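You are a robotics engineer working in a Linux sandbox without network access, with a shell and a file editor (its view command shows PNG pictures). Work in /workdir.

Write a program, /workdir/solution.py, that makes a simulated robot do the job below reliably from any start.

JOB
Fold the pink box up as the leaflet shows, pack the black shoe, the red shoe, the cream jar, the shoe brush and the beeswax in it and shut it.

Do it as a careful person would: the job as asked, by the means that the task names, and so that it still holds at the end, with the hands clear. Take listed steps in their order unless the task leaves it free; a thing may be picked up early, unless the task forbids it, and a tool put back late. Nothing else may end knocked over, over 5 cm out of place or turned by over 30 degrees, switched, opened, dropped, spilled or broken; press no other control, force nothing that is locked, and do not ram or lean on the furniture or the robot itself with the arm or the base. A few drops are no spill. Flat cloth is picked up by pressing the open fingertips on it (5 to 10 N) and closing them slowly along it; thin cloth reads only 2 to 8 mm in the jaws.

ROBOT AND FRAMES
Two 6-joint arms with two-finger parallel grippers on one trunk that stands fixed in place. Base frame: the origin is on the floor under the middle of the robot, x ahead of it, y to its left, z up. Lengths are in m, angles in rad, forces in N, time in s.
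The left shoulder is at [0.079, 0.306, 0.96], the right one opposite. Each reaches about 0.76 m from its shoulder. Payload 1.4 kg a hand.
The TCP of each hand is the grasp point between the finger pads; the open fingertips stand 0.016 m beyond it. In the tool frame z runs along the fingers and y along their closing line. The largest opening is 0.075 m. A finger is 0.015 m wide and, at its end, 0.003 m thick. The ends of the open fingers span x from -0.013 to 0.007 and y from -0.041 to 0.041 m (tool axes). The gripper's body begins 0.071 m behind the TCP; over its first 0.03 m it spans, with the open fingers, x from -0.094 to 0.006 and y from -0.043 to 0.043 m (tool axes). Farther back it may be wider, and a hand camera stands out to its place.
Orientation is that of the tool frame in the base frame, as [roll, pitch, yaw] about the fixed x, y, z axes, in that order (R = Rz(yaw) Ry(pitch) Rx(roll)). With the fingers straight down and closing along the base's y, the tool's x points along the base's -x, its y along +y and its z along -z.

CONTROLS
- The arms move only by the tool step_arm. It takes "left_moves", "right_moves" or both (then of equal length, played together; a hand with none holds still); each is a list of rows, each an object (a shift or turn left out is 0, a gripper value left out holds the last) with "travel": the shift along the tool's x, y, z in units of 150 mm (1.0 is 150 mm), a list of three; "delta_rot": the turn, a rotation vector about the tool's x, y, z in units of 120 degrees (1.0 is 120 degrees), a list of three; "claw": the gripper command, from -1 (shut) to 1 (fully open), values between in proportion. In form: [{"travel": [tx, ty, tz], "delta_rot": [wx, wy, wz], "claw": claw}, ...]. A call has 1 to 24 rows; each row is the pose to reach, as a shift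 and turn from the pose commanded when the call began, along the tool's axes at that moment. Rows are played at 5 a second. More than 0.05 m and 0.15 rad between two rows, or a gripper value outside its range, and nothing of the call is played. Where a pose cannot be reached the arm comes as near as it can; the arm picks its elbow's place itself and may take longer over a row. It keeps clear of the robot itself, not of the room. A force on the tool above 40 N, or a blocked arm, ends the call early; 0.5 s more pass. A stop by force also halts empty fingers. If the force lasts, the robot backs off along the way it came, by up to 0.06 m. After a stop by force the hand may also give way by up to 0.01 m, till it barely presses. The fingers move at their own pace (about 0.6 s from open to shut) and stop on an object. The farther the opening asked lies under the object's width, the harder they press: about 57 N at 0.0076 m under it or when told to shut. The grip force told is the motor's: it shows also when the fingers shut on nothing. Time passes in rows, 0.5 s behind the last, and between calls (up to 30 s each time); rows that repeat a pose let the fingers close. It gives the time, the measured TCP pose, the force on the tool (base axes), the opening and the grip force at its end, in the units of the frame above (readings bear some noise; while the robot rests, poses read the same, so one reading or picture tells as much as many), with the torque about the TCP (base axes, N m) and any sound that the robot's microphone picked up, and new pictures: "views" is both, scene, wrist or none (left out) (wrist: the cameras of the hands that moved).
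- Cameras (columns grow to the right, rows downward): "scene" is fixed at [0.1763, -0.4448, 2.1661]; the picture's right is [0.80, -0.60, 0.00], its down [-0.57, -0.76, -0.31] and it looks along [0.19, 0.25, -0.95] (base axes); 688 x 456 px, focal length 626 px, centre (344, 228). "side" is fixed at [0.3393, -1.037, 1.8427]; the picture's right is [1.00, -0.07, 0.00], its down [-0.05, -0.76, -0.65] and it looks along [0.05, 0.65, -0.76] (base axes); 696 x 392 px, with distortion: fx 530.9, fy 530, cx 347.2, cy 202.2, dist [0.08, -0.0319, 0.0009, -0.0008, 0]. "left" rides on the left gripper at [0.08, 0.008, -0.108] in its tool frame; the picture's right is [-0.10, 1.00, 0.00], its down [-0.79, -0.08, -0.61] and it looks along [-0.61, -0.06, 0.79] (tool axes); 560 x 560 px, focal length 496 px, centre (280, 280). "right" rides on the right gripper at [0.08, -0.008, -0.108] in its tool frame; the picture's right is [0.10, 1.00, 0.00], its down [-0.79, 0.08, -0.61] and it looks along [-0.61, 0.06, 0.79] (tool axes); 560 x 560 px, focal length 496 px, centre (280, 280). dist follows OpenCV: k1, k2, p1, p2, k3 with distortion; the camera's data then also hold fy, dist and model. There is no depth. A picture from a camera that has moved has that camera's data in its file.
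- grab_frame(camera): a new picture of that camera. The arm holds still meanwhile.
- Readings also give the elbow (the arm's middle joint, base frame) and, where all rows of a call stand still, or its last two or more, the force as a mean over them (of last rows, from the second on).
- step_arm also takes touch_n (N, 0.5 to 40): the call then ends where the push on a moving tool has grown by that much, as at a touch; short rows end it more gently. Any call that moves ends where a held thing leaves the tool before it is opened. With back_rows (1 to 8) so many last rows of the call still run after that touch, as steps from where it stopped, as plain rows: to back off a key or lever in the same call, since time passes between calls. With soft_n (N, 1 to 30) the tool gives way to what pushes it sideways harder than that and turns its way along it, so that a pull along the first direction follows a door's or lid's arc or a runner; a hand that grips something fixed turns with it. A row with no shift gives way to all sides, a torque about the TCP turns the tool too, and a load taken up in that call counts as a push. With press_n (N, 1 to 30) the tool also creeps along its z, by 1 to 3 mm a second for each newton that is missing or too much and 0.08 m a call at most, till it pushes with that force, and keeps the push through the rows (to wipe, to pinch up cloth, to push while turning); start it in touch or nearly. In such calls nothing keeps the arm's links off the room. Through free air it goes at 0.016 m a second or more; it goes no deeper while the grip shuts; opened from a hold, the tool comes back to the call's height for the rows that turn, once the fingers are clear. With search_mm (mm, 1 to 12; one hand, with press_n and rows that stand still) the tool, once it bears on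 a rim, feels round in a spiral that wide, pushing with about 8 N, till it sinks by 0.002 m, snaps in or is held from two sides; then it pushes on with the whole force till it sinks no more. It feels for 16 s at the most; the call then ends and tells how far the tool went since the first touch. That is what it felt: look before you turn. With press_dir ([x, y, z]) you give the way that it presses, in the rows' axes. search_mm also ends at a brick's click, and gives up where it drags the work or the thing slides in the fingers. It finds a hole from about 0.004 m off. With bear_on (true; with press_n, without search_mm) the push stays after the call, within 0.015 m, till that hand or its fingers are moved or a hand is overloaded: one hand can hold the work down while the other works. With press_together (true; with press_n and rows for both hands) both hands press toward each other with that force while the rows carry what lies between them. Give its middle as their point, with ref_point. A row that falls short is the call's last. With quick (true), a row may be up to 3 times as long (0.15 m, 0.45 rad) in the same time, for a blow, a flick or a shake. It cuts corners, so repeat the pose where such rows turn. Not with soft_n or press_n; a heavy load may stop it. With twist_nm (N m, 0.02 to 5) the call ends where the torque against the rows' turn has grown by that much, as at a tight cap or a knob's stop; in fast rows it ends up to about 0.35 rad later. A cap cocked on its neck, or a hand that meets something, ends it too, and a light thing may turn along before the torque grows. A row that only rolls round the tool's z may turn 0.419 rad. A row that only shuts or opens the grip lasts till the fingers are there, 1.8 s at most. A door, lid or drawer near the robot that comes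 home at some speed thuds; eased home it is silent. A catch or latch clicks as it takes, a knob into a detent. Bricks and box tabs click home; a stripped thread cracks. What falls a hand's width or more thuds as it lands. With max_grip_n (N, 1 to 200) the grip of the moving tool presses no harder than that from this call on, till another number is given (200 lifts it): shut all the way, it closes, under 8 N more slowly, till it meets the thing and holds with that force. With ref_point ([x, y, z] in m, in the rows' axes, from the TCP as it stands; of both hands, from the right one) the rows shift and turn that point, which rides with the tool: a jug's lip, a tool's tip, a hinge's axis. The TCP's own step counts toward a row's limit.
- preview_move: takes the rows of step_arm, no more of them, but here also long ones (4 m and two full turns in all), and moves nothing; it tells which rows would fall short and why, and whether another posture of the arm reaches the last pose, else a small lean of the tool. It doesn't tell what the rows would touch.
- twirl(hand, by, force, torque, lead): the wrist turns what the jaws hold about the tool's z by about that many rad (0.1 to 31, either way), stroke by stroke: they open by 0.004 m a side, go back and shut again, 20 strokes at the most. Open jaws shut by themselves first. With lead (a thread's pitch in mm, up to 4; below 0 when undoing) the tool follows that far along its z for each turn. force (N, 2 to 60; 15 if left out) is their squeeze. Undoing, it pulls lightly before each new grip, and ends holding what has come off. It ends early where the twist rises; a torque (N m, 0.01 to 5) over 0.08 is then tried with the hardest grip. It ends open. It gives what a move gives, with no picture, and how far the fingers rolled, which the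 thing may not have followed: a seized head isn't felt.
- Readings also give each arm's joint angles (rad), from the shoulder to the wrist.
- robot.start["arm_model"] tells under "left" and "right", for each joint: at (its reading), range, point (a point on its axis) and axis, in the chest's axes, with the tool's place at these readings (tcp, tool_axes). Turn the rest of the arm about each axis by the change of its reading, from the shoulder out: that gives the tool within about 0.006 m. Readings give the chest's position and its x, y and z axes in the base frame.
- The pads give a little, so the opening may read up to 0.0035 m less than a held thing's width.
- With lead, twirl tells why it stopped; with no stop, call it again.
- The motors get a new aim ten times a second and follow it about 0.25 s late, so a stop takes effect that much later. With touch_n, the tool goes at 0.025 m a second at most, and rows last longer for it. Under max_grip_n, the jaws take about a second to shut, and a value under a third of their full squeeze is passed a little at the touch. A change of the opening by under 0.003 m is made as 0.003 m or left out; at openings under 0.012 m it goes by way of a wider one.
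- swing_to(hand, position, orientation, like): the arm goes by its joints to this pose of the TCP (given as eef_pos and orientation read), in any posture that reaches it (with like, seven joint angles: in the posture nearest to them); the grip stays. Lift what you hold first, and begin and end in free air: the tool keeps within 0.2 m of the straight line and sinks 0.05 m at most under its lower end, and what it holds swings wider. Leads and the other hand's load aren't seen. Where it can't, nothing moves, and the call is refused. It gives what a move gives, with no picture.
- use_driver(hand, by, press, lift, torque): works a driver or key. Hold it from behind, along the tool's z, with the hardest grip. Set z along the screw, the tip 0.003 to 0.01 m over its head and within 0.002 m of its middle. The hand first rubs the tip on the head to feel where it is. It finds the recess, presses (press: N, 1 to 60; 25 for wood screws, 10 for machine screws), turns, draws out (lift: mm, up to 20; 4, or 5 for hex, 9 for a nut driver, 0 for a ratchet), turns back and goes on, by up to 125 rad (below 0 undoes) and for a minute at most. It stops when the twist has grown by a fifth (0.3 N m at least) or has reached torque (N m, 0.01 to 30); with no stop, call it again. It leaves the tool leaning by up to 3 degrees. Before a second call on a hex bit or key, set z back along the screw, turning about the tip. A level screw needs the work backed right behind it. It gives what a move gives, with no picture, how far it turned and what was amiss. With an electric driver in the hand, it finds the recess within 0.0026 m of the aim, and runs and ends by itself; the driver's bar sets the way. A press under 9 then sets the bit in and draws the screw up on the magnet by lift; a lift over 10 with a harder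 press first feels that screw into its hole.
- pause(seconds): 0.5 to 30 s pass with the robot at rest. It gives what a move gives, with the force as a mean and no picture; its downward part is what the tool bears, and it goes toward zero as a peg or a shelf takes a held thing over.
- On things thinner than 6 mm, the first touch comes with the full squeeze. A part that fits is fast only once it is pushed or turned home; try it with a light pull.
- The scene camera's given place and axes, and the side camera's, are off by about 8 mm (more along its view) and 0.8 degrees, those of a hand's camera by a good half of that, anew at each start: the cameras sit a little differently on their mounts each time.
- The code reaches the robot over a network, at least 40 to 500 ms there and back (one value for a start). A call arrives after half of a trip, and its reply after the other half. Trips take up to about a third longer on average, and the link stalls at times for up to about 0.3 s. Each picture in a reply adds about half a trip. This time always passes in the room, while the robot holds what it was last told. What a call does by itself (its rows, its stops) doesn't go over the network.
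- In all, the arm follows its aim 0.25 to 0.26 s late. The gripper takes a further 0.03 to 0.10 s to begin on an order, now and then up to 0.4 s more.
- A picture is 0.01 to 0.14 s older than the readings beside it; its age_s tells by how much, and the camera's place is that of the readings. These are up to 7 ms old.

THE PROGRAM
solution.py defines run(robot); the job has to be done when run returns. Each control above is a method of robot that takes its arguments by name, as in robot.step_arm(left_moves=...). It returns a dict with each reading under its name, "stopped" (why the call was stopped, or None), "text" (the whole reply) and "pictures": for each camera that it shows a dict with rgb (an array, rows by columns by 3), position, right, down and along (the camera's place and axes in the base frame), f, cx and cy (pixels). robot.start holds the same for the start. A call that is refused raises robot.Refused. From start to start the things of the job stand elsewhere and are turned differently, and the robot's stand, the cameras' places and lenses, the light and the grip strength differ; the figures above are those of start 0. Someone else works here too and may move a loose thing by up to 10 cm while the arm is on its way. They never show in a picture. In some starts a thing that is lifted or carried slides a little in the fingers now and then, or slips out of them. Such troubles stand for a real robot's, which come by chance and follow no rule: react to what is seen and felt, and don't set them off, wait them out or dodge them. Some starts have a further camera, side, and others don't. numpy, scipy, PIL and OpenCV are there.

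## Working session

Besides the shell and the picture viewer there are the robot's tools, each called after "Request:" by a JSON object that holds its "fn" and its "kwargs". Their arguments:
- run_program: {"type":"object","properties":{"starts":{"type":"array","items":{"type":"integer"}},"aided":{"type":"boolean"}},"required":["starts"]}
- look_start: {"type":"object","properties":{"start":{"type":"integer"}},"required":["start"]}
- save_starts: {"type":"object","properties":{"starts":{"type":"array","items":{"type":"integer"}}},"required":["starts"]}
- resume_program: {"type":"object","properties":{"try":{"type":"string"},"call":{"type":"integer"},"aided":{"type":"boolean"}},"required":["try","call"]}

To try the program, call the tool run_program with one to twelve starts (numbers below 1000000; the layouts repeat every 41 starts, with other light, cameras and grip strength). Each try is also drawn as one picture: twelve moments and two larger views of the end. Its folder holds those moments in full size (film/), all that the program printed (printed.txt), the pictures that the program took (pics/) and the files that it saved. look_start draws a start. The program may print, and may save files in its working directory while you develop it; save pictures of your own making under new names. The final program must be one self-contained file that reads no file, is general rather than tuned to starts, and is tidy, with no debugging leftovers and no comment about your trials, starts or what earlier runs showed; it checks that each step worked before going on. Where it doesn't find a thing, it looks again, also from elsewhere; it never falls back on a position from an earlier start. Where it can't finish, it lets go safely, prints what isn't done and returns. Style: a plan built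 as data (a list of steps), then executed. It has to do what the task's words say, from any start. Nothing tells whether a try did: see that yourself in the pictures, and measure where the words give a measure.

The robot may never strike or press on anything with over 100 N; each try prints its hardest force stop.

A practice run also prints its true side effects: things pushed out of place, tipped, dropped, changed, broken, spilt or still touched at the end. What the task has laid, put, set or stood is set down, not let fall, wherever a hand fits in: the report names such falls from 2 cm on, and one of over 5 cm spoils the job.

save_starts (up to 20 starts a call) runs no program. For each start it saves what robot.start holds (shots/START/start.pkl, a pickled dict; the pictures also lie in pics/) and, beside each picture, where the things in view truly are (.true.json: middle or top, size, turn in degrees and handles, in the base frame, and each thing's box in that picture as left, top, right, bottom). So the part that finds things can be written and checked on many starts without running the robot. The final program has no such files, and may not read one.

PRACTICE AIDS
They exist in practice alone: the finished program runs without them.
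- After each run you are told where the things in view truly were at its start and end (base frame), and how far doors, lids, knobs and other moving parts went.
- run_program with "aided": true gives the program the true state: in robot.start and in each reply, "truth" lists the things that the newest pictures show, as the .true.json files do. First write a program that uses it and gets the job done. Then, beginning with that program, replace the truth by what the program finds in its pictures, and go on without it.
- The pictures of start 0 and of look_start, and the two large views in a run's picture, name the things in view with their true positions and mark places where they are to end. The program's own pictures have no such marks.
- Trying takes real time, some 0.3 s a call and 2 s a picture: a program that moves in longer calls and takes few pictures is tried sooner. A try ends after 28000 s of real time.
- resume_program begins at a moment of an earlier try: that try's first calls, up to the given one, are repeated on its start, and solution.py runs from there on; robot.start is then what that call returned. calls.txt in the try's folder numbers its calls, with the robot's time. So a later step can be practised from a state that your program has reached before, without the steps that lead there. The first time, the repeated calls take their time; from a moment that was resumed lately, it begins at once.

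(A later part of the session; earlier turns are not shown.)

Request:
{"fn": "resume_program", "kwargs": {"try": "080_start18", "call": 292, "aided": true}}

```text
start 18: the program crashed; ended at 724 s after 52 calls; force stops 0; side effects: sample box is still touched; picture: runs/085_start18/film.png
truly, at the start (base frame, m): pink box middle [0.369, -0.078, 0.741], turned -2.0 degrees; black shoe middle [0.467, 0.286, 0.755], turned 96.0 degrees; pink box inside top [0.369, -0.077, 0.743], turned -2.0 degrees; red shoe middle [0.308, 0.339, 0.755], turned -48.0 degrees; cream jar middle [0.199, -0.373, 0.755], turned 26.0 degrees; shoe brush middle [0.521, -0.323, 0.753], turned -135.0 degrees; beeswax middle [0.433, -0.295, 0.751], turned -139.0 degrees; pink box inner wall middle [0.363, -0.215, 0.741], turned to 0.0 degrees (shut 90.0, open 0.0); pink box wall top middle [0.364, -0.192, 0.741], turned to -0.0 degrees (shut 90.0, open 0.0); pink box front wall middle [0.365, -0.168, 0.741], turned to -0.0 degrees (shut 90.0, open 0.0); pink box left front ear middle [0.223, -0.164, 0.741], turned to 0.0 degrees (shut 90.0, open 0.0); pink box left side middle [0.227, -0.072, 0.741], turned to 0.0 degrees (shut 90.0, open 0.0); pink box right front ear middle [0.507, -0.175, 0.741], turned to 0.0 degrees (shut 90.0, open 0.0); orange last forepart middle [0.326, -0.445, 0.767], turned -90.0 degrees; pink box right side middle [0.511, -0.084, 0.741], turned to 0.0 degrees (shut 90.0, open 0.0); pink box back wall middle [0.372, 0.011, 0.741], turned to -0.0 degrees (shut 90.0, open 0.0)
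truly, at the end (base frame, m): pink box middle [0.344, -0.001, 0.741], turned 0.0 degrees; black shoe middle [0.473, 0.293, 0.755], turned 90.0 degrees; pink box inside top [0.344, 0.001, 0.743], turned 0.0 degrees; red shoe middle [0.308, 0.339, 0.755], turned -48.0 degrees; cream jar middle [0.199, -0.373, 0.755], turned 26.0 degrees; shoe brush middle [0.521, -0.323, 0.753], turned -135.0 degrees; beeswax middle [0.433, -0.295, 0.751], turned -139.0 degrees; pink box inner wall middle [0.344, -0.063, 0.764], turned to 99.4 degrees (shut 90.0, open 0.0); pink box front wall middle [0.344, -0.07, 0.762], turned to 89.4 degrees (shut 90.0, open 0.0); pink box wall top middle [0.344, -0.067, 0.783], turned to 79.5 degrees (shut 90.0, open 0.0); pink box left side middle [0.222, 0.0, 0.762], turned to 88.5 degrees (shut 90.0, open 0.0); pink box left back ear middle [0.246, 0.066, 0.762], turned to 88.7 degrees (shut 90.0, open 0.0); pink box back wall middle [0.345, 0.089, 0.741], turned to 0.0 degrees (shut 90.0, open 0.0); pink box lid flap middle [0.345, 0.253, 0.75], turned to 0.6 degrees (shut 90.0, open 0.0); pink box right lid wing middle [0.477, 0.175, 0.746], turned to 0.2 degrees (shut 90.0, open 0.0); pink box lid middle [0.345, 0.173, 0.745], turned to 3.4 degrees (shut 90.0, open 0.0)
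truly, parts that move: pink box inner wall turns from 90 (shut) to 0 (open) degrees: 0 at the start, 0 to 111.4 on the way, 99.4 at the end; pink box wall top turns from 90 (shut) to 0 (open) degrees: -0 at the start, -0 to 80.1 on the way, 79.5 at the end; pink box front wall turns from 90 (shut) to 0 (open) degrees: -0 at the start, -0 to 90.2 on the way, 89.4 at the end; pink box left front ear turns from 90 (shut) to 0 (open) degrees: 0 at the start, 0 to 90 on the way, 89.5 at the end; pink box left side turns from 90 (shut) to 0 (open) degrees: 0 at the start, 0 to 88.6 on the way, 88.5 at the end; pink box right front ear turns from 90 (shut) to 0 (open) degrees: 0 at the start, 0 to 0 on the way, 0 at the end; pink box right side turns from 90 (shut) to 0 (open) degrees: 0 at the start, 0 to 88.6 on the way, 88.5 at the end; pink box back wall turns from 90 (shut) to 0 (open) degrees: -0 at the start, -0.1 to 0.2 on the way, 0 at the end
88.1 WT74.0 IW88.5
0 0 {'max_grip_n': 16} F 13.1 g14.5 z13.5 FW89.0 WT75.0 IW94.2
0 22 {} F 13.2 g14.8 z10.2 FW88.9 WT74.7 IW95.1
20 0 {} F 2.1 g18.8 z12.3 FW88.2 WT74.2 IW89.6
0 0 {'max_grip_n': 19} F 14.7 g13.0 z11.7 FW89.4 WT71.3 IW101.2
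0 22 {} F 35.1 g8.7 z9.6 FW90.0 WT70.7 IW109.5
20 0 {} F 0.0 g19.7 z13.0 FW89.7 WT69.9 IW108.1
0 0 {'max_grip_n': 13} F 16.4 g9.0 z13.7 FW89.9 WT70.4 IW109.7
  !! heard: click, click
0 22 {} F 17.3 g9.0 z10.5 FW90.2 WT80.1 IW100.4
0 0 {} F 16.9 g9.0 z12.6 FW90.2 WT80.1 IW100.4
28 0 {'max_grip_n': 200} F 0.1 g28.1 z10.0 FW89.4 WT79.4 IW99.4
  rel tip [-14.5  68.9] P [-0.1  0.1  0.3] g28 FW89.4 WT79.4 IW99.4
scene 0.85 [346.2   3.4  -0. ] SL88 SR88 FL83 FR85 BL89 BR89 FW90 WT82 IW98 | 344 1 z741 yaw0 t0 
CHECKPOINT front call 311 t652
== lid score 11 left {'sense': -1, 'along': 0, 'pitch': 0} (array([-0., 93.]), [0.0, 0.5, -0.87])
  down tip [165.2  -1.5] P [ 0.1  0.2 -2. ] g75 BW0.0 LID0.0 FLAP0.3
  push tip [157.8  -1.3] P [-5.5 -0.1 -2.3] g75 BW0.0 LID0.0 FLAP0.3
  anch tip [160.3  -1.1] P [-6.  -0.  -2.3] g75 BW0.0 LID0.1 FLAP0.3
  8 tip [159.3  19.1] P [-6.2 -0.2  1.2] g75 BW-0.0 LID7.2 FLAP0.3
  16 tip [155.2  41.1] P [-6.1 -0.3  0.9] g75 BW0.0 LID14.9 FLAP2.1
  24 tip [147.9  62.6] P [-5.1 -0.1  0.4] g75 BW0.0 LID22.7 FLAP2.2
  28 tip [128.7  72.6] P [-1.4 -0.4  0.1] g75 BW-0.1 LID3.6 FLAP1.1
  32 tip [119.7  81.7] P [-0.2 -0.1  0.7] g75 BW-0.1 LID3.6 FLAP1.1
  36 tip [114.4  91.3] P [-0.  -0.2  0.5] g75 BW-0.1 LID3.6 FLAP1.1
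  back tip [166.6  58.3] P [-0.1 -0.2 -0.1] g75 BW-0.1 LID3.5 FLAP0.7
== lid score 22 left {'sense': -1, 'along': -80, 'pitch': 0} (array([-50., -20.]), [0.0, 0.0, -1.0])
  met tip [200.4   7.9] P [-2.2  0.  -0.5] g0 BW-0.0 LID3.4 FLAP0.6
  30 tip [162.3  84.5] P [-0.3  0.1  0.8] g0 BW0.0 LID3.4 FLAP0.6
Traceback (most recent call last):
  File "solution.py", line 1380, in run
    arm.move(s.beside(20), s.beside(8), s.beside(8, (-3, 0), 0), step=8); show('met', s); arm.move(*[s.along_arc(a, 0, 9, 5) for a in range(7, 31, 3)], step=8); show(30, s); assert s.push()[0] < -1
                                                                                                                                                                                     ^^^^^^^^^^^^^^^^
AssertionError
```

```bash
cd /workdir && python3 - <<'E'
s=open('y5.py').read()
a=s.index("    hinges = lambda: ' '.join('%s%.1f' % (v, DEV.truth[k]['now']) for k, v in SHORT.items() if k in DEV.seen and v in ('FW'"); b=s.index("    hinges = lambda: ' '.join('%s%.1f' % (v, DEV.truth[k]['now']) for k, v in SHORT.items() if k in DEV.seen and v in ('BW'")
s=s[:a]+s[b:]
s=s.replace("arm.move(s.beside(20), s.beside(8), s.beside(8, (-3, 0), 0), step=8); show('met', s); arm.move(*[s.along_arc(a, 0, 9, 5) for a in range(7, 31, 3)], step=8)","meet_edge(s, 4); arm.move(*[s.along_arc(a, 0, 9, 5) for a in range(3, 31, 3)], step=8)")
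s=s.replace("0.0, 15.0","0.0, 12.0").replace("for a in (8, 16, 24, 28, 32, 36):","for a in (8, 16, 24, 28):").replace("range(34, 3, -2)","range(26, 3, -2)")
open('y5.py','w').write(s)
E
./mk.sh y5.py runs/085_start18/ck_front.pkl && python3 dryrun.py | tail -1
```

```text
call 311
dry ok 351 calls 2 s
```

Request:
{"fn": "resume_program", "kwargs": {"try": "085_start18", "call": 311, "aided": true}}

```text
start 18: the program ran to its end; ended at 755 s after 49 calls; force stops 0; side effects: none; picture: runs/086_start18/film.png
truly, at the start (base frame, m): pink box middle [0.369, -0.078, 0.741], turned -2.0 degrees; black shoe middle [0.467, 0.286, 0.755], turned 96.0 degrees; pink box inside top [0.369, -0.077, 0.743], turned -2.0 degrees; red shoe middle [0.308, 0.339, 0.755], turned -48.0 degrees; cream jar middle [0.199, -0.373, 0.755], turned 26.0 degrees; shoe brush middle [0.521, -0.323, 0.753], turned -135.0 degrees; beeswax middle [0.433, -0.295, 0.751], turned -139.0 degrees; pink box inner wall middle [0.363, -0.215, 0.741], turned to 0.0 degrees (shut 90.0, open 0.0); pink box wall top middle [0.364, -0.192, 0.741], turned to -0.0 degrees (shut 90.0, open 0.0); pink box front wall middle [0.365, -0.168, 0.741], turned to -0.0 degrees (shut 90.0, open 0.0); pink box left front ear middle [0.223, -0.164, 0.741], turned to 0.0 degrees (shut 90.0, open 0.0); pink box left side middle [0.227, -0.072, 0.741], turned to 0.0 degrees (shut 90.0, open 0.0); pink box right front ear middle [0.507, -0.175, 0.741], turned to 0.0 degrees (shut 90.0, open 0.0); orange last forepart middle [0.326, -0.445, 0.767], turned -90.0 degrees; pink box right side middle [0.511, -0.084, 0.741], turned to 0.0 degrees (shut 90.0, open 0.0); pink box back wall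 middle [0.372, 0.011, 0.741], turned to -0.0 degrees (shut 90.0, open 0.0)
truly, at the end (base frame, m): pink box middle [0.342, -0.011, 0.741], turned -6.0 degrees; black shoe middle [0.473, 0.293, 0.755], turned 90.0 degrees; pink box inside top [0.343, -0.01, 0.743], turned -6.0 degrees; red shoe middle [0.308, 0.339, 0.755], turned -48.0 degrees; cream jar middle [0.199, -0.373, 0.755], turned 26.0 degrees; shoe brush middle [0.521, -0.323, 0.753], turned -135.0 degrees; beeswax middle [0.433, -0.295, 0.751], turned -139.0 degrees; red last forepart middle [0.327, -0.53, 0.767], turned -90.0 degrees; green last forepart middle [0.326, -0.615, 0.767], turned -90.0 degrees; orange last forepart middle [0.326, -0.445, 0.767], turned -90.0 degrees; yellow last forepart middle [0.471, -0.53, 0.767], turned -90.0 degrees; blue last forepart middle [0.471, -0.615, 0.767], turned -90.0 degrees; pink box lid flap middle [0.368, 0.219, 0.829], turned to 1.4 degrees (shut 90.0, open 0.0); pink box left lid wing middle [0.229, 0.167, 0.789], turned to 0.3 degrees (shut 90.0, open 0.0)
truly, parts that move: pink box inner wall turns from 90 (shut) to 0 (open) degrees: 0 at the start, 0 to 111.4 on the way, 99.3 at the end; pink box wall top turns from 90 (shut) to 0 (open) degrees: -0 at the start, -0 to 80.1 on the way, 79.5 at the end; pink box front wall turns from 90 (shut) to 0 (open) degrees: -0 at the start, -0 to 90.2 on the way, 89.4 at the end; pink box left front ear turns from 90 (shut) to 0 (open) degrees: 0 at the start, 0 to 90 on the way, 89.5 at the end; pink box left side turns from 90 (shut) to 0 (open) degrees: 0 at the start, 0 to 88.6 on the way, 88.5 at the end; pink box right front ear turns from 90 (shut) to 0 (open) degrees: 0 at the start, 0 to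 0 on the way, 0 at the end; pink box right side turns from 90 (shut) to 0 (open) degrees: 0 at the start, 0 to 88.6 on the way, 88.5 at the end; pink box back wall turns from 90 (shut) to 0 (open) degrees: -0 at the start, -0.1 to 54.4 on the way, 18.6 at the end
== lid score 11 left {'sense': -1, 'along': 0, 'pitch': 0} (array([-0., 93.]), [0.0, 0.5, -0.87])
  down tip [165.3  -1.5] P [ 0.1  0.1 -2.1] g75 BW-0.0 LID0.0 FLAP0.3
  push tip [158.   -0.9] P [-5.5 -0.1 -2.6] g75 BW-0.0 LID0.1 FLAP0.3
  anch tip [160.4  -1.1] P [-5.7 -0.1 -2.4] g75 BW-0.0 LID0.1 FLAP0.3
  8 tip [159.4  19.5] P [-6.2 -0.1  1. ] g75 BW-0.0 LID7.4 FLAP0.3
  16 tip [155.   41.3] P [-6.1 -0.2  1. ] g75 BW0.0 LID14.9 FLAP2.1
  24 tip [135.4  61.6] P [-2.4 -0.6  0.6] g75 BW-0.1 LID2.7 FLAP1.1
  28 tip [123.6  72.9] P [-0.4 -0.1 -0.1] g75 BW-0.1 LID2.7 FLAP1.1
  back tip [166.6  58.2] P [-0.1 -0.2  0. ] g75 BW-0.1 LID2.7 FLAP1.1
== lid score 22 left {'sense': -1, 'along': -80, 'pitch': 0} (array([-50., -20.]), [0.0, 0.0, -1.0])
  down tip [207.    6.8] P [-0.6 -0.  -5.7] g0 BW0.0 LID2.8 FLAP1.1
  push tip [200.    1.9] P [-3.4 -0.1 -3.4] g0 BW0.0 LID2.7 FLAP0.6
  anch tip [203.2   1.6] P [-3.9 -0.1 -3.7] g0 BW0.0 LID2.6 FLAP0.5
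  30 tip [176.2  86.3] P [-3.4  0.3  1.1] g0 BW11.7 LID19.3 FLAP1.5
  45 tip [146.6 128.9] P [-1.5  0.2  1.5] g0 BW24.5 LID21.8 FLAP1.9
  60 tip [106.1 161.6] P [-1.3  0.3  1.2] g0 BW38.0 LID23.7 FLAP1.9
  75 tip [ 54.7 183.8] P [-1.  -0.1  0.7] g0 BW52.5 LID25.7 FLAP2.4
  !! the right forearm leant on something, up to 9 N
  90 tip [ 38.9 185.7] P [-8.6  0.3 -1.8] g0 BW54.4 LID25.6 FLAP3.3
  !! the right forearm leant on something, up to 13 N
  105 tip [ 13.9 174.2] P [-16.2   1.   -4.2] g0 BW49.5 LID31.4 FLAP1.6
  !! the right forearm leant on something, up to 12 N
  !! the right forearm leant on something, up to 12 N
  back tip [145.9 130.9] P [0.1 0.1 0.5] g0 BW18.5 LID12.3 FLAP1.4
scene 0.85 [347.4  -6.5  -6.7] SL88 SR88 FL84 FR85 BL89 BR89 FW90 WT82 IW98 BW26 LID3 | 342 -11 z741 yaw-6 t0 FLAP1.4
CHECKPOINT lid call 360 t754
```

```bash
cd /workdir
cat > y6.py <<'E'
class Grip:
    def __init__(self, arm, frame, sense, pitch, ahead, radius, along, width, most):
        self.arm, self.frame, self.sense, self.pitch, self.ahead, self.radius, self.along, self.width, self.most = arm, frame, sense, pitch, ahead, radius, along, width, most
        self.turn = rz(pitch) @ pose_of(np.c_[(0, sense, 0), (0, 0, -sense), (-1, 0, 0)], (0, 0, 0))
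    def at(self, angle, play=0.0, back=0.0, press=0.0):
        """inner tip on the flap at an angle"""
        lead = max(self.ahead - angle, 0)
        span = (self.width - self.radius) * sin(lead) + CARD * cos(lead)
        gap = span + 2 * play if play or lead else 0.0
        tool = self.frame @ ry(-angle) @ shift(self.radius, self.along, CARD / 2) @ ry(-lead) @ shift(z=-span / 2) @ self.turn @ shift(z=-TIP - back)
        return Pose(tool, gap, self.frame[:3, :3] @ (0, 0, -press))
    def outline(self):
        return [self.at(0, 10, 50), self.at(0, 10), *[self.at(a) for a in np.linspace(self.ahead, self.most, 5)], self.at(0.6 * self.most, 10, 50)]
def grip_options(cell, name, most):
    w = cell.world; frame = crease_frame(w, name)
    pitches = (-60, -45, -30, -15, 0, 15, 30, 45, 60)
    grips = [Grip(arm, frame, sense, pitch, ahead, 16 + 5 * abs(sin(pitch)), -12 * sin(pitch), 33, most) for arm in cell.arms.values() for sense in (1, -1) for pitch in pitches for ahead in (15, 35, 55)]
    lid = apply(w.panels()['lid'], [(x, y, 1.5) for x in np.arange(-115, 116, 6) for y in np.arange(110, 237, 6)])
    return ([(g, g.outline(), g.ahead / 20 + abs(g.pitch) / 30) for g in grips], holds(cell, [(x, -25) for x in (-60, 0, 60)], (0, 45, 90, 135), (0, 0, -10)), np.r_[raised(w, name), lid])
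def fold(cell, name, most):
    score, g, hold = arrange(*grip_options(cell, name, most)); note(name, score, g, hold); arm = g.arm
    take_places(cell, g, g.at(0, 10, 50), hold)
    arm.move(g.at(0, 10, 50), g.at(0, 10, 50), g.at(0, 10, 30)); arm.settle(1.5)
    arm.move(g.at(0, 10)); show('astride', g)
    arm.move(g.at(0, 4), *[g.at(a, 0.01) for a in np.linspace(0, g.ahead, 5)], *[g.at(g.ahead)] * 3, step=10); show('clamped', g)
    for b in (0.33, 0.66, 1):
        arm.move(*[g.at(g.ahead + (most - g.ahead) * a) for a in np.linspace(b - 0.25, b, 4)], turn=7); show(b, g)
    cell.call("pause", seconds=5)
    rest = 0.635 * (most - 11)
    arm.move(*[g.at(a) for a in np.linspace(most, rest, 6)], *[g.at(rest, 10)] * 2, g.at(rest, 10, 50), turn=7); show('rel', g)
    leave_places(cell, g, hold); cell.world.set_angle(name, rest, 5); scene(cell)
def run(robot):
    global hinges
    cell = begin(robot); DEV.strict = True; w = cell.world
    hinges = lambda: ' '.join('%s%.0f' % (v, DEV.truth[k]['now']) for k, v in SHORT.items() if k in DEV.seen and v in ('BW', 'LID', 'FLAP', 'WL', 'WR'))
    w.set_angle('back wall', 18.6, 1); w.set_angle('lid', 12.3, 1)
    for n in ('left wing', 'right wing'): fold(cell, n, 152)
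    checkpoint(cell, 'wings')
    fold(cell, 'lid flap', 115)
    checkpoint(cell, 'flap')
E
cat > t1.py <<'E'
exec(open('dry.py').read()); load('runs/086_start18/ck_lid.pkl')
src=open('y6.py').read(); exec(src[:src.index('def run')])
w.set_angle('back wall', 18.6, 1); w.set_angle('lid', 12.3, 1)
for pose in ((347,-6,-7),(340,-40,-30),(380,-60,0),(330,-100,0),(400,-20,30)):
  w.state[:3]=pose; print(pose)
  for n,m in (('left wing',152),('right wing',152),('lid flap',115)):
    t=time.time(); s,g,h=arrange(*grip_options(cell,n,m)); print('  ',n,'%.0f'%s, g and (g.arm.hand,g.sense,g.pitch,g.ahead), '%.0fs'%(time.time()-t))
E
python3 t1.py
```

```text
(347, -6, -7)
   left wing -inf None 1s
   right wing -inf None 1s
   lid flap 9 ('left', 1, 45, 15) 1s
(340, -40, -30)
   left wing -inf None 1s
   right wing -inf None 1s
   lid flap 9 ('left', 1, 45, 15) 1s
(380, -60, 0)
   left wing -inf None 1s
   right wing -inf None 1s
   lid flap 9 ('left', 1, 45, 15) 1s
(330, -100, 0)
   left wing -inf None 1s
   right wing -inf None 1s
   lid flap 1 ('left', 1, 30, 15) 1s
(400, -20, 30)
   left wing -inf None 1s
   right wing -inf None 1s
   lid flap -62 ('right', 1, 30, 55) 1s
```

```bash
cd /workdir && cat > t1.py <<'E'
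exec(open('dry.py').read()); load('runs/086_start18/ck_lid.pkl')
src=open('y6.py').read(); exec(src[:src.index('def run')])
w.set_angle('back wall', 18.6, 1); w.set_angle('lid', 12.3, 1)
for n in ('left wing','right wing'):
    ways,hs,ob=grip_options(cell,n,152); L=[]
    for g,poses,c in ways:
        k=np.array([Sweep(g.arm,[p]).room for p in poses]); o=np.array([hand_clearance(p.tool,p.gap,ob) for p in poses])
        L.append((k.min(),g.arm.hand,g.sense,g.pitch,g.ahead,k.round(),o.round()))
    for l in sorted(L,key=lambda l:-l[0])[:7]: print(n,*l[1:])
E
python3 t1.py
```

```text
left wing left -1 -60 55 [-8. -4. -8. 19. 22. 22. 22. 22.] [24.  6. 12. 12. 11.  8. -5. 30.]
left wing left -1 -45 55 [-8. -0. -8. 17. 22. 22. 14. 22.] [31.  6. 11. 11. 11.  9. -4. 36.]
left wing left -1 -30 55 [-8. -8. -8.  1. 22. 22. -7. 22.] [39.  7. 11. 11. 11.  9.  1. 43.]
left wing left 1 -60 35 [-8. -0.  6. 13. 22. 16. -8. 22.] [ 22. -11. -11. -12. -12. -12. -14.  24.]
left wing left 1 -60 55 [-2. -4.  9. 22. 22. 12. -8. 22.] [ 20. -10. -12. -12. -11. -12. -14.  24.]
left wing left 1 -45 55 [-4. -0. -5. 22. 18.  3. -9. 22.] [ 27.   6.  10.  10.  -6. -12. -14.  31.]
left wing left -1 -30 35 [ -4. -11.  -7.  -8.  22.  22.  -7.  22.] [41. 10. 11. 11. 11.  9.  1. 43.]
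right wing right -1 -45 55 [-4. -3. -7.  4.  3. -9. -4. 20.] [ 31.   6.   9. -13.  -0.   7.  -3. -12.]
right wing left -1 60 55 [-37.  -6.   2.  22.  22.  22.  22.  22.] [ 20. -10. -12. -12. -11. -12. -14.  24.]
right wing left -1 45 55 [-49. -36. -39.  22.  22.  22.  22.  22.] [ 27.   6.  10.  10.  -6. -12. -14.  31.]
right wing left -1 60 35 [-52. -43. -45.  19.  22.  22.  22.  22.] [ 22. -11. -11. -12. -12. -12. -14.  24.]
right wing left 1 60 55 [-55. -35. -26.  22.  22.  22.  -4.  22.] [24.  6. 12. 12. 11.  7. -5. 30.]
right wing right 1 -30 55 [-44. -30. -24. -53. -56. -46. -25. -50.] [ 13.  -5.  -6. -11. -10.  -9.  -7.   4.]
right wing right -1 -60 55 [-57. -53. -37. -28. -29.  -7. -28. -26.] [ 22.   6.   6. -14.  -1.   3.  -9. -12.]
```

```bash
cd /workdir && sed -i 's/pitches = (-60, -45, -30, -15, 0, 15, 30, 45, 60)/pitches = (-75, -65, -55, 55, 65, 75) if "wing" in name else (-30, -15, 0, 15, 30)/; s/16 + 5 \* abs(sin(pitch)), -12 \* sin(pitch)/16 + 7 * abs(sin(pitch)), 8 * sin(pitch)/' y6.py && cat > t1.py <<'E'
exec(open('dry.py').read()); load('runs/086_start18/ck_lid.pkl')
src=open('y6.py').read(); exec(src[:src.index('def run')])
w.set_angle('back wall', 52, 1); w.set_angle('lid', 16, 1)
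for n in ('left wing','right wing'):
    ways,hs,ob=grip_options(cell,n,152); L=[]
    for g,poses,c in ways:
        k=np.array([Sweep(g.arm,[p]).room for p in poses]); o=np.array([hand_clearance(p.tool,p.gap,ob) for p in poses])
        L.append((min(k.min(),o.min()+8),g.arm.hand,g.sense,g.pitch,g.ahead,k.round(),o.round()))
    for l in sorted(L,key=lambda l:-l[0])[:7]: print(n,*l[1:])
E
python3 t1.py
```

```text
left wing left -1 -75 15 [ 4.  4.  7. 22. 22. 22. 22. 22.] [24. 14. 14. 14. 14.  9. -9. 24.]
left wing left -1 -75 35 [22.  5. 19. 22. 22. 22. 22. 22.] [22. 11. 14. 14. 14.  5. -9. 24.]
left wing left -1 -75 55 [22. -0. 22. 22. 22. 22. 22. 22.] [18.  7. 14. 14. 11.  2. -9. 24.]
left wing left -1 -65 35 [22.  2. 13. 22. 22. 22. 22. 22.] [ 26.  11.  13.  13.  12.   9. -10.  29.]
left wing left -1 -65 55 [22. -4. 22. 22. 22. 22. 22. 22.] [ 23.   6.  13.  13.  11.   9. -10.  29.]
left wing left -1 -55 55 [22. -5. 13. 22. 22. 19. 11. 22.] [28.  7. 12. 12. 11.  9. -4. 32.]
left wing left -1 -65 15 [22. -8. -3. 20. 22. 22. 22. 22.] [ 29.  13.  13.  13.  13.  10. -10.  29.]
right wing left -1 75 55 [-29. -31. -35.   3.  22.  22.  22.  19.] [ 14.  -7. -12. -12. -11. -12. -11.  15.]
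right wing left -1 65 55 [-43. -35. -38.  -3.  22.  22.  22.   8.] [ 19.  -5. -11.  -9. -10. -12. -11.  23.]
right wing left 1 75 55 [-54. -34. -28.   8.  22.  22. -16.   7.] [18.  7. 14. 14. 12.  2. -9. 24.]
right wing left -1 55 55 [-65. -46. -48. -10.  22.  22.  22.  -9.] [ 23.   1.  11.   1.  -6. -11. -11.  28.]
right wing left -1 65 35 [-61. -63. -65. -25.  19.  22.  22.   8.] [ 22. -12. -11. -10.  -9. -12. -11.  23.]
right wing left -1 75 35 [-60. -63. -66. -21.  22.  22.  22.  19.] [ 17. -11. -11. -12. -12. -12. -11.  15.]
right wing left 1 75 35 [-71. -50. -48. -19.  22.  22. -16.   7.] [22. 11. 14. 14. 14.  5. -9. 24.]
```

```bash
cd /workdir
cp -r src old/src6; python3 - <<'E'
import json,glob,numpy as np
for n in range(41):
    t={x['name']:x for x in json.load(open(f'/workdir/shots/{n}/pics/000_scene.true.json'))['things']}
    if n==0: print(list(t)); print(t['black shoe'])
E
cat tab.py | head -40; cat top.py
```

```text
['pink box', 'black shoe', 'pink box inside', 'red shoe', 'cream jar', 'shoe brush', 'beeswax', 'red last forepart', 'orange last forepart', 'green last forepart', 'yellow last forepart', 'blue last forepart', 'pink box inner wall', 'pink box left front ear', 'pink box left lid wing', 'pink box wall top']
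{'name': 'black shoe', 'centre': [0.433, 0.234, 0.755], 'size': [0.045, 0.112, 0.03], 'yaw': 76.0, 'tilt': 0, 'foot_top_z': [0.74, 0.77], 'box': [235, 132, 279, 159]}
import json,glob,pickle,numpy as np
for i in range(60):
    T={}
    for f in glob.glob(f'shots/{i}/pics/*.true.json'):
        for t in json.load(open(f))['things']: T[t['name']]=t
    s=pickle.load(open(f'shots/{i}/start.pkl','rb'))
    b=T['pink box']
    def f(n):
        t=T.get(n); return '%.2f,%5.2f,%4d'%(t['centre'][0],t['centre'][1],t['yaw']) if t else '      ---      '
    print(i,b['centre'],b['size'],b['yaw'],'|',' | '.join(f(n) for n in ['black shoe','red shoe','cream jar','shoe brush','beeswax']), 'side' in s['pictures'])
from t0 import *
import sys
ns=list(map(int,sys.argv[1:])); T=[]
for n in ns:
    s=pickle.load(open(f'shots/{n}/start.pkl','rb')); pic=s['pictures']['scene']; p,R=cam(pic)
    gx,gy=np.meshgrid(np.arange(0.95,0.0,-0.004),np.arange(0.6,-0.8,-0.004),indexing='ij'); X=np.c_[gx.ravel(),gy.ravel(),np.full(gx.size,.74)]
    u=proj(pic,p,R,X).astype(np.float32).reshape(*gx.shape,2); I=cv2.remap(pic['rgb'],u[...,0],u[...,1],cv2.INTER_LINEAR)
    for y in (.3,-.3): cv2.circle(I,(int((.6-y)/.004),int((.95-.06)/.004)),int(.53/.004),(0,255,0),1)
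    for x in (.2,.4,.6): cv2.line(I,(0,int((.95-x)/.004)),(10,int((.95-x)/.004)),(255,255,0),1)
    cv2.putText(I,str(n),(5,18),0,.6,(255,255,0),2); T.append(I)
while len(T)%5: T.append(T[0]*0)
cv2.imwrite('v/a.png',np.vstack([np.hstack(T[i:i+5]) for i in range(0,len(T),5)])[...,::-1])
```

```bash
cd /workdir; ls; wc -l src/*.py *.py
```

```text
__pycache__
dev.py
dry.py
dryrun.py
fit1.py
fit2.py
lib0.py
lib1.py
lib2.py
log.pkl
mk.sh
mont.py
off1.py
off2.py
off3.py
off4.py
off5.py
old
pics
runs
scan1.py
scan2.py
shots
solution.py
src
start0
t0.py
t1.py
tab.py
top.py
v
x1.py
x2.py
x3.py
x4.py
x5.py
y1.py
y2.py
y3.py
y4.py
y5.py
y6.py
   209 src/a_geom.py
    68 src/b_box.py
   178 src/c_arm.py
   238 src/d_see.py
    74 src/e_start.py
   100 src/f_plan.py
   273 src/g_fold.py
   136 src/h_move.py
    54 dev.py
     7 dry.py
    23 dryrun.py
    20 fit1.py
    45 fit2.py
    53 lib0.py
    76 lib1.py
    73 lib2.py
    20 mont.py
    17 off1.py
    23 off2.py
    29 off3.py
    26 off4.py
     5 off5.py
    17 scan1.py
    12 scan2.py
  1371 solution.py
    49 t0.py
     9 t1.py
    10 tab.py
    12 top.py
    18 x1.py
    50 x2.py
    24 x3.py
     8 x4.py
    31 x5.py
    52 y1.py
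     6 y2.py
    27 y3.py
    40 y4.py
    40 y5.py
    40 y6.py
  3563 total
```

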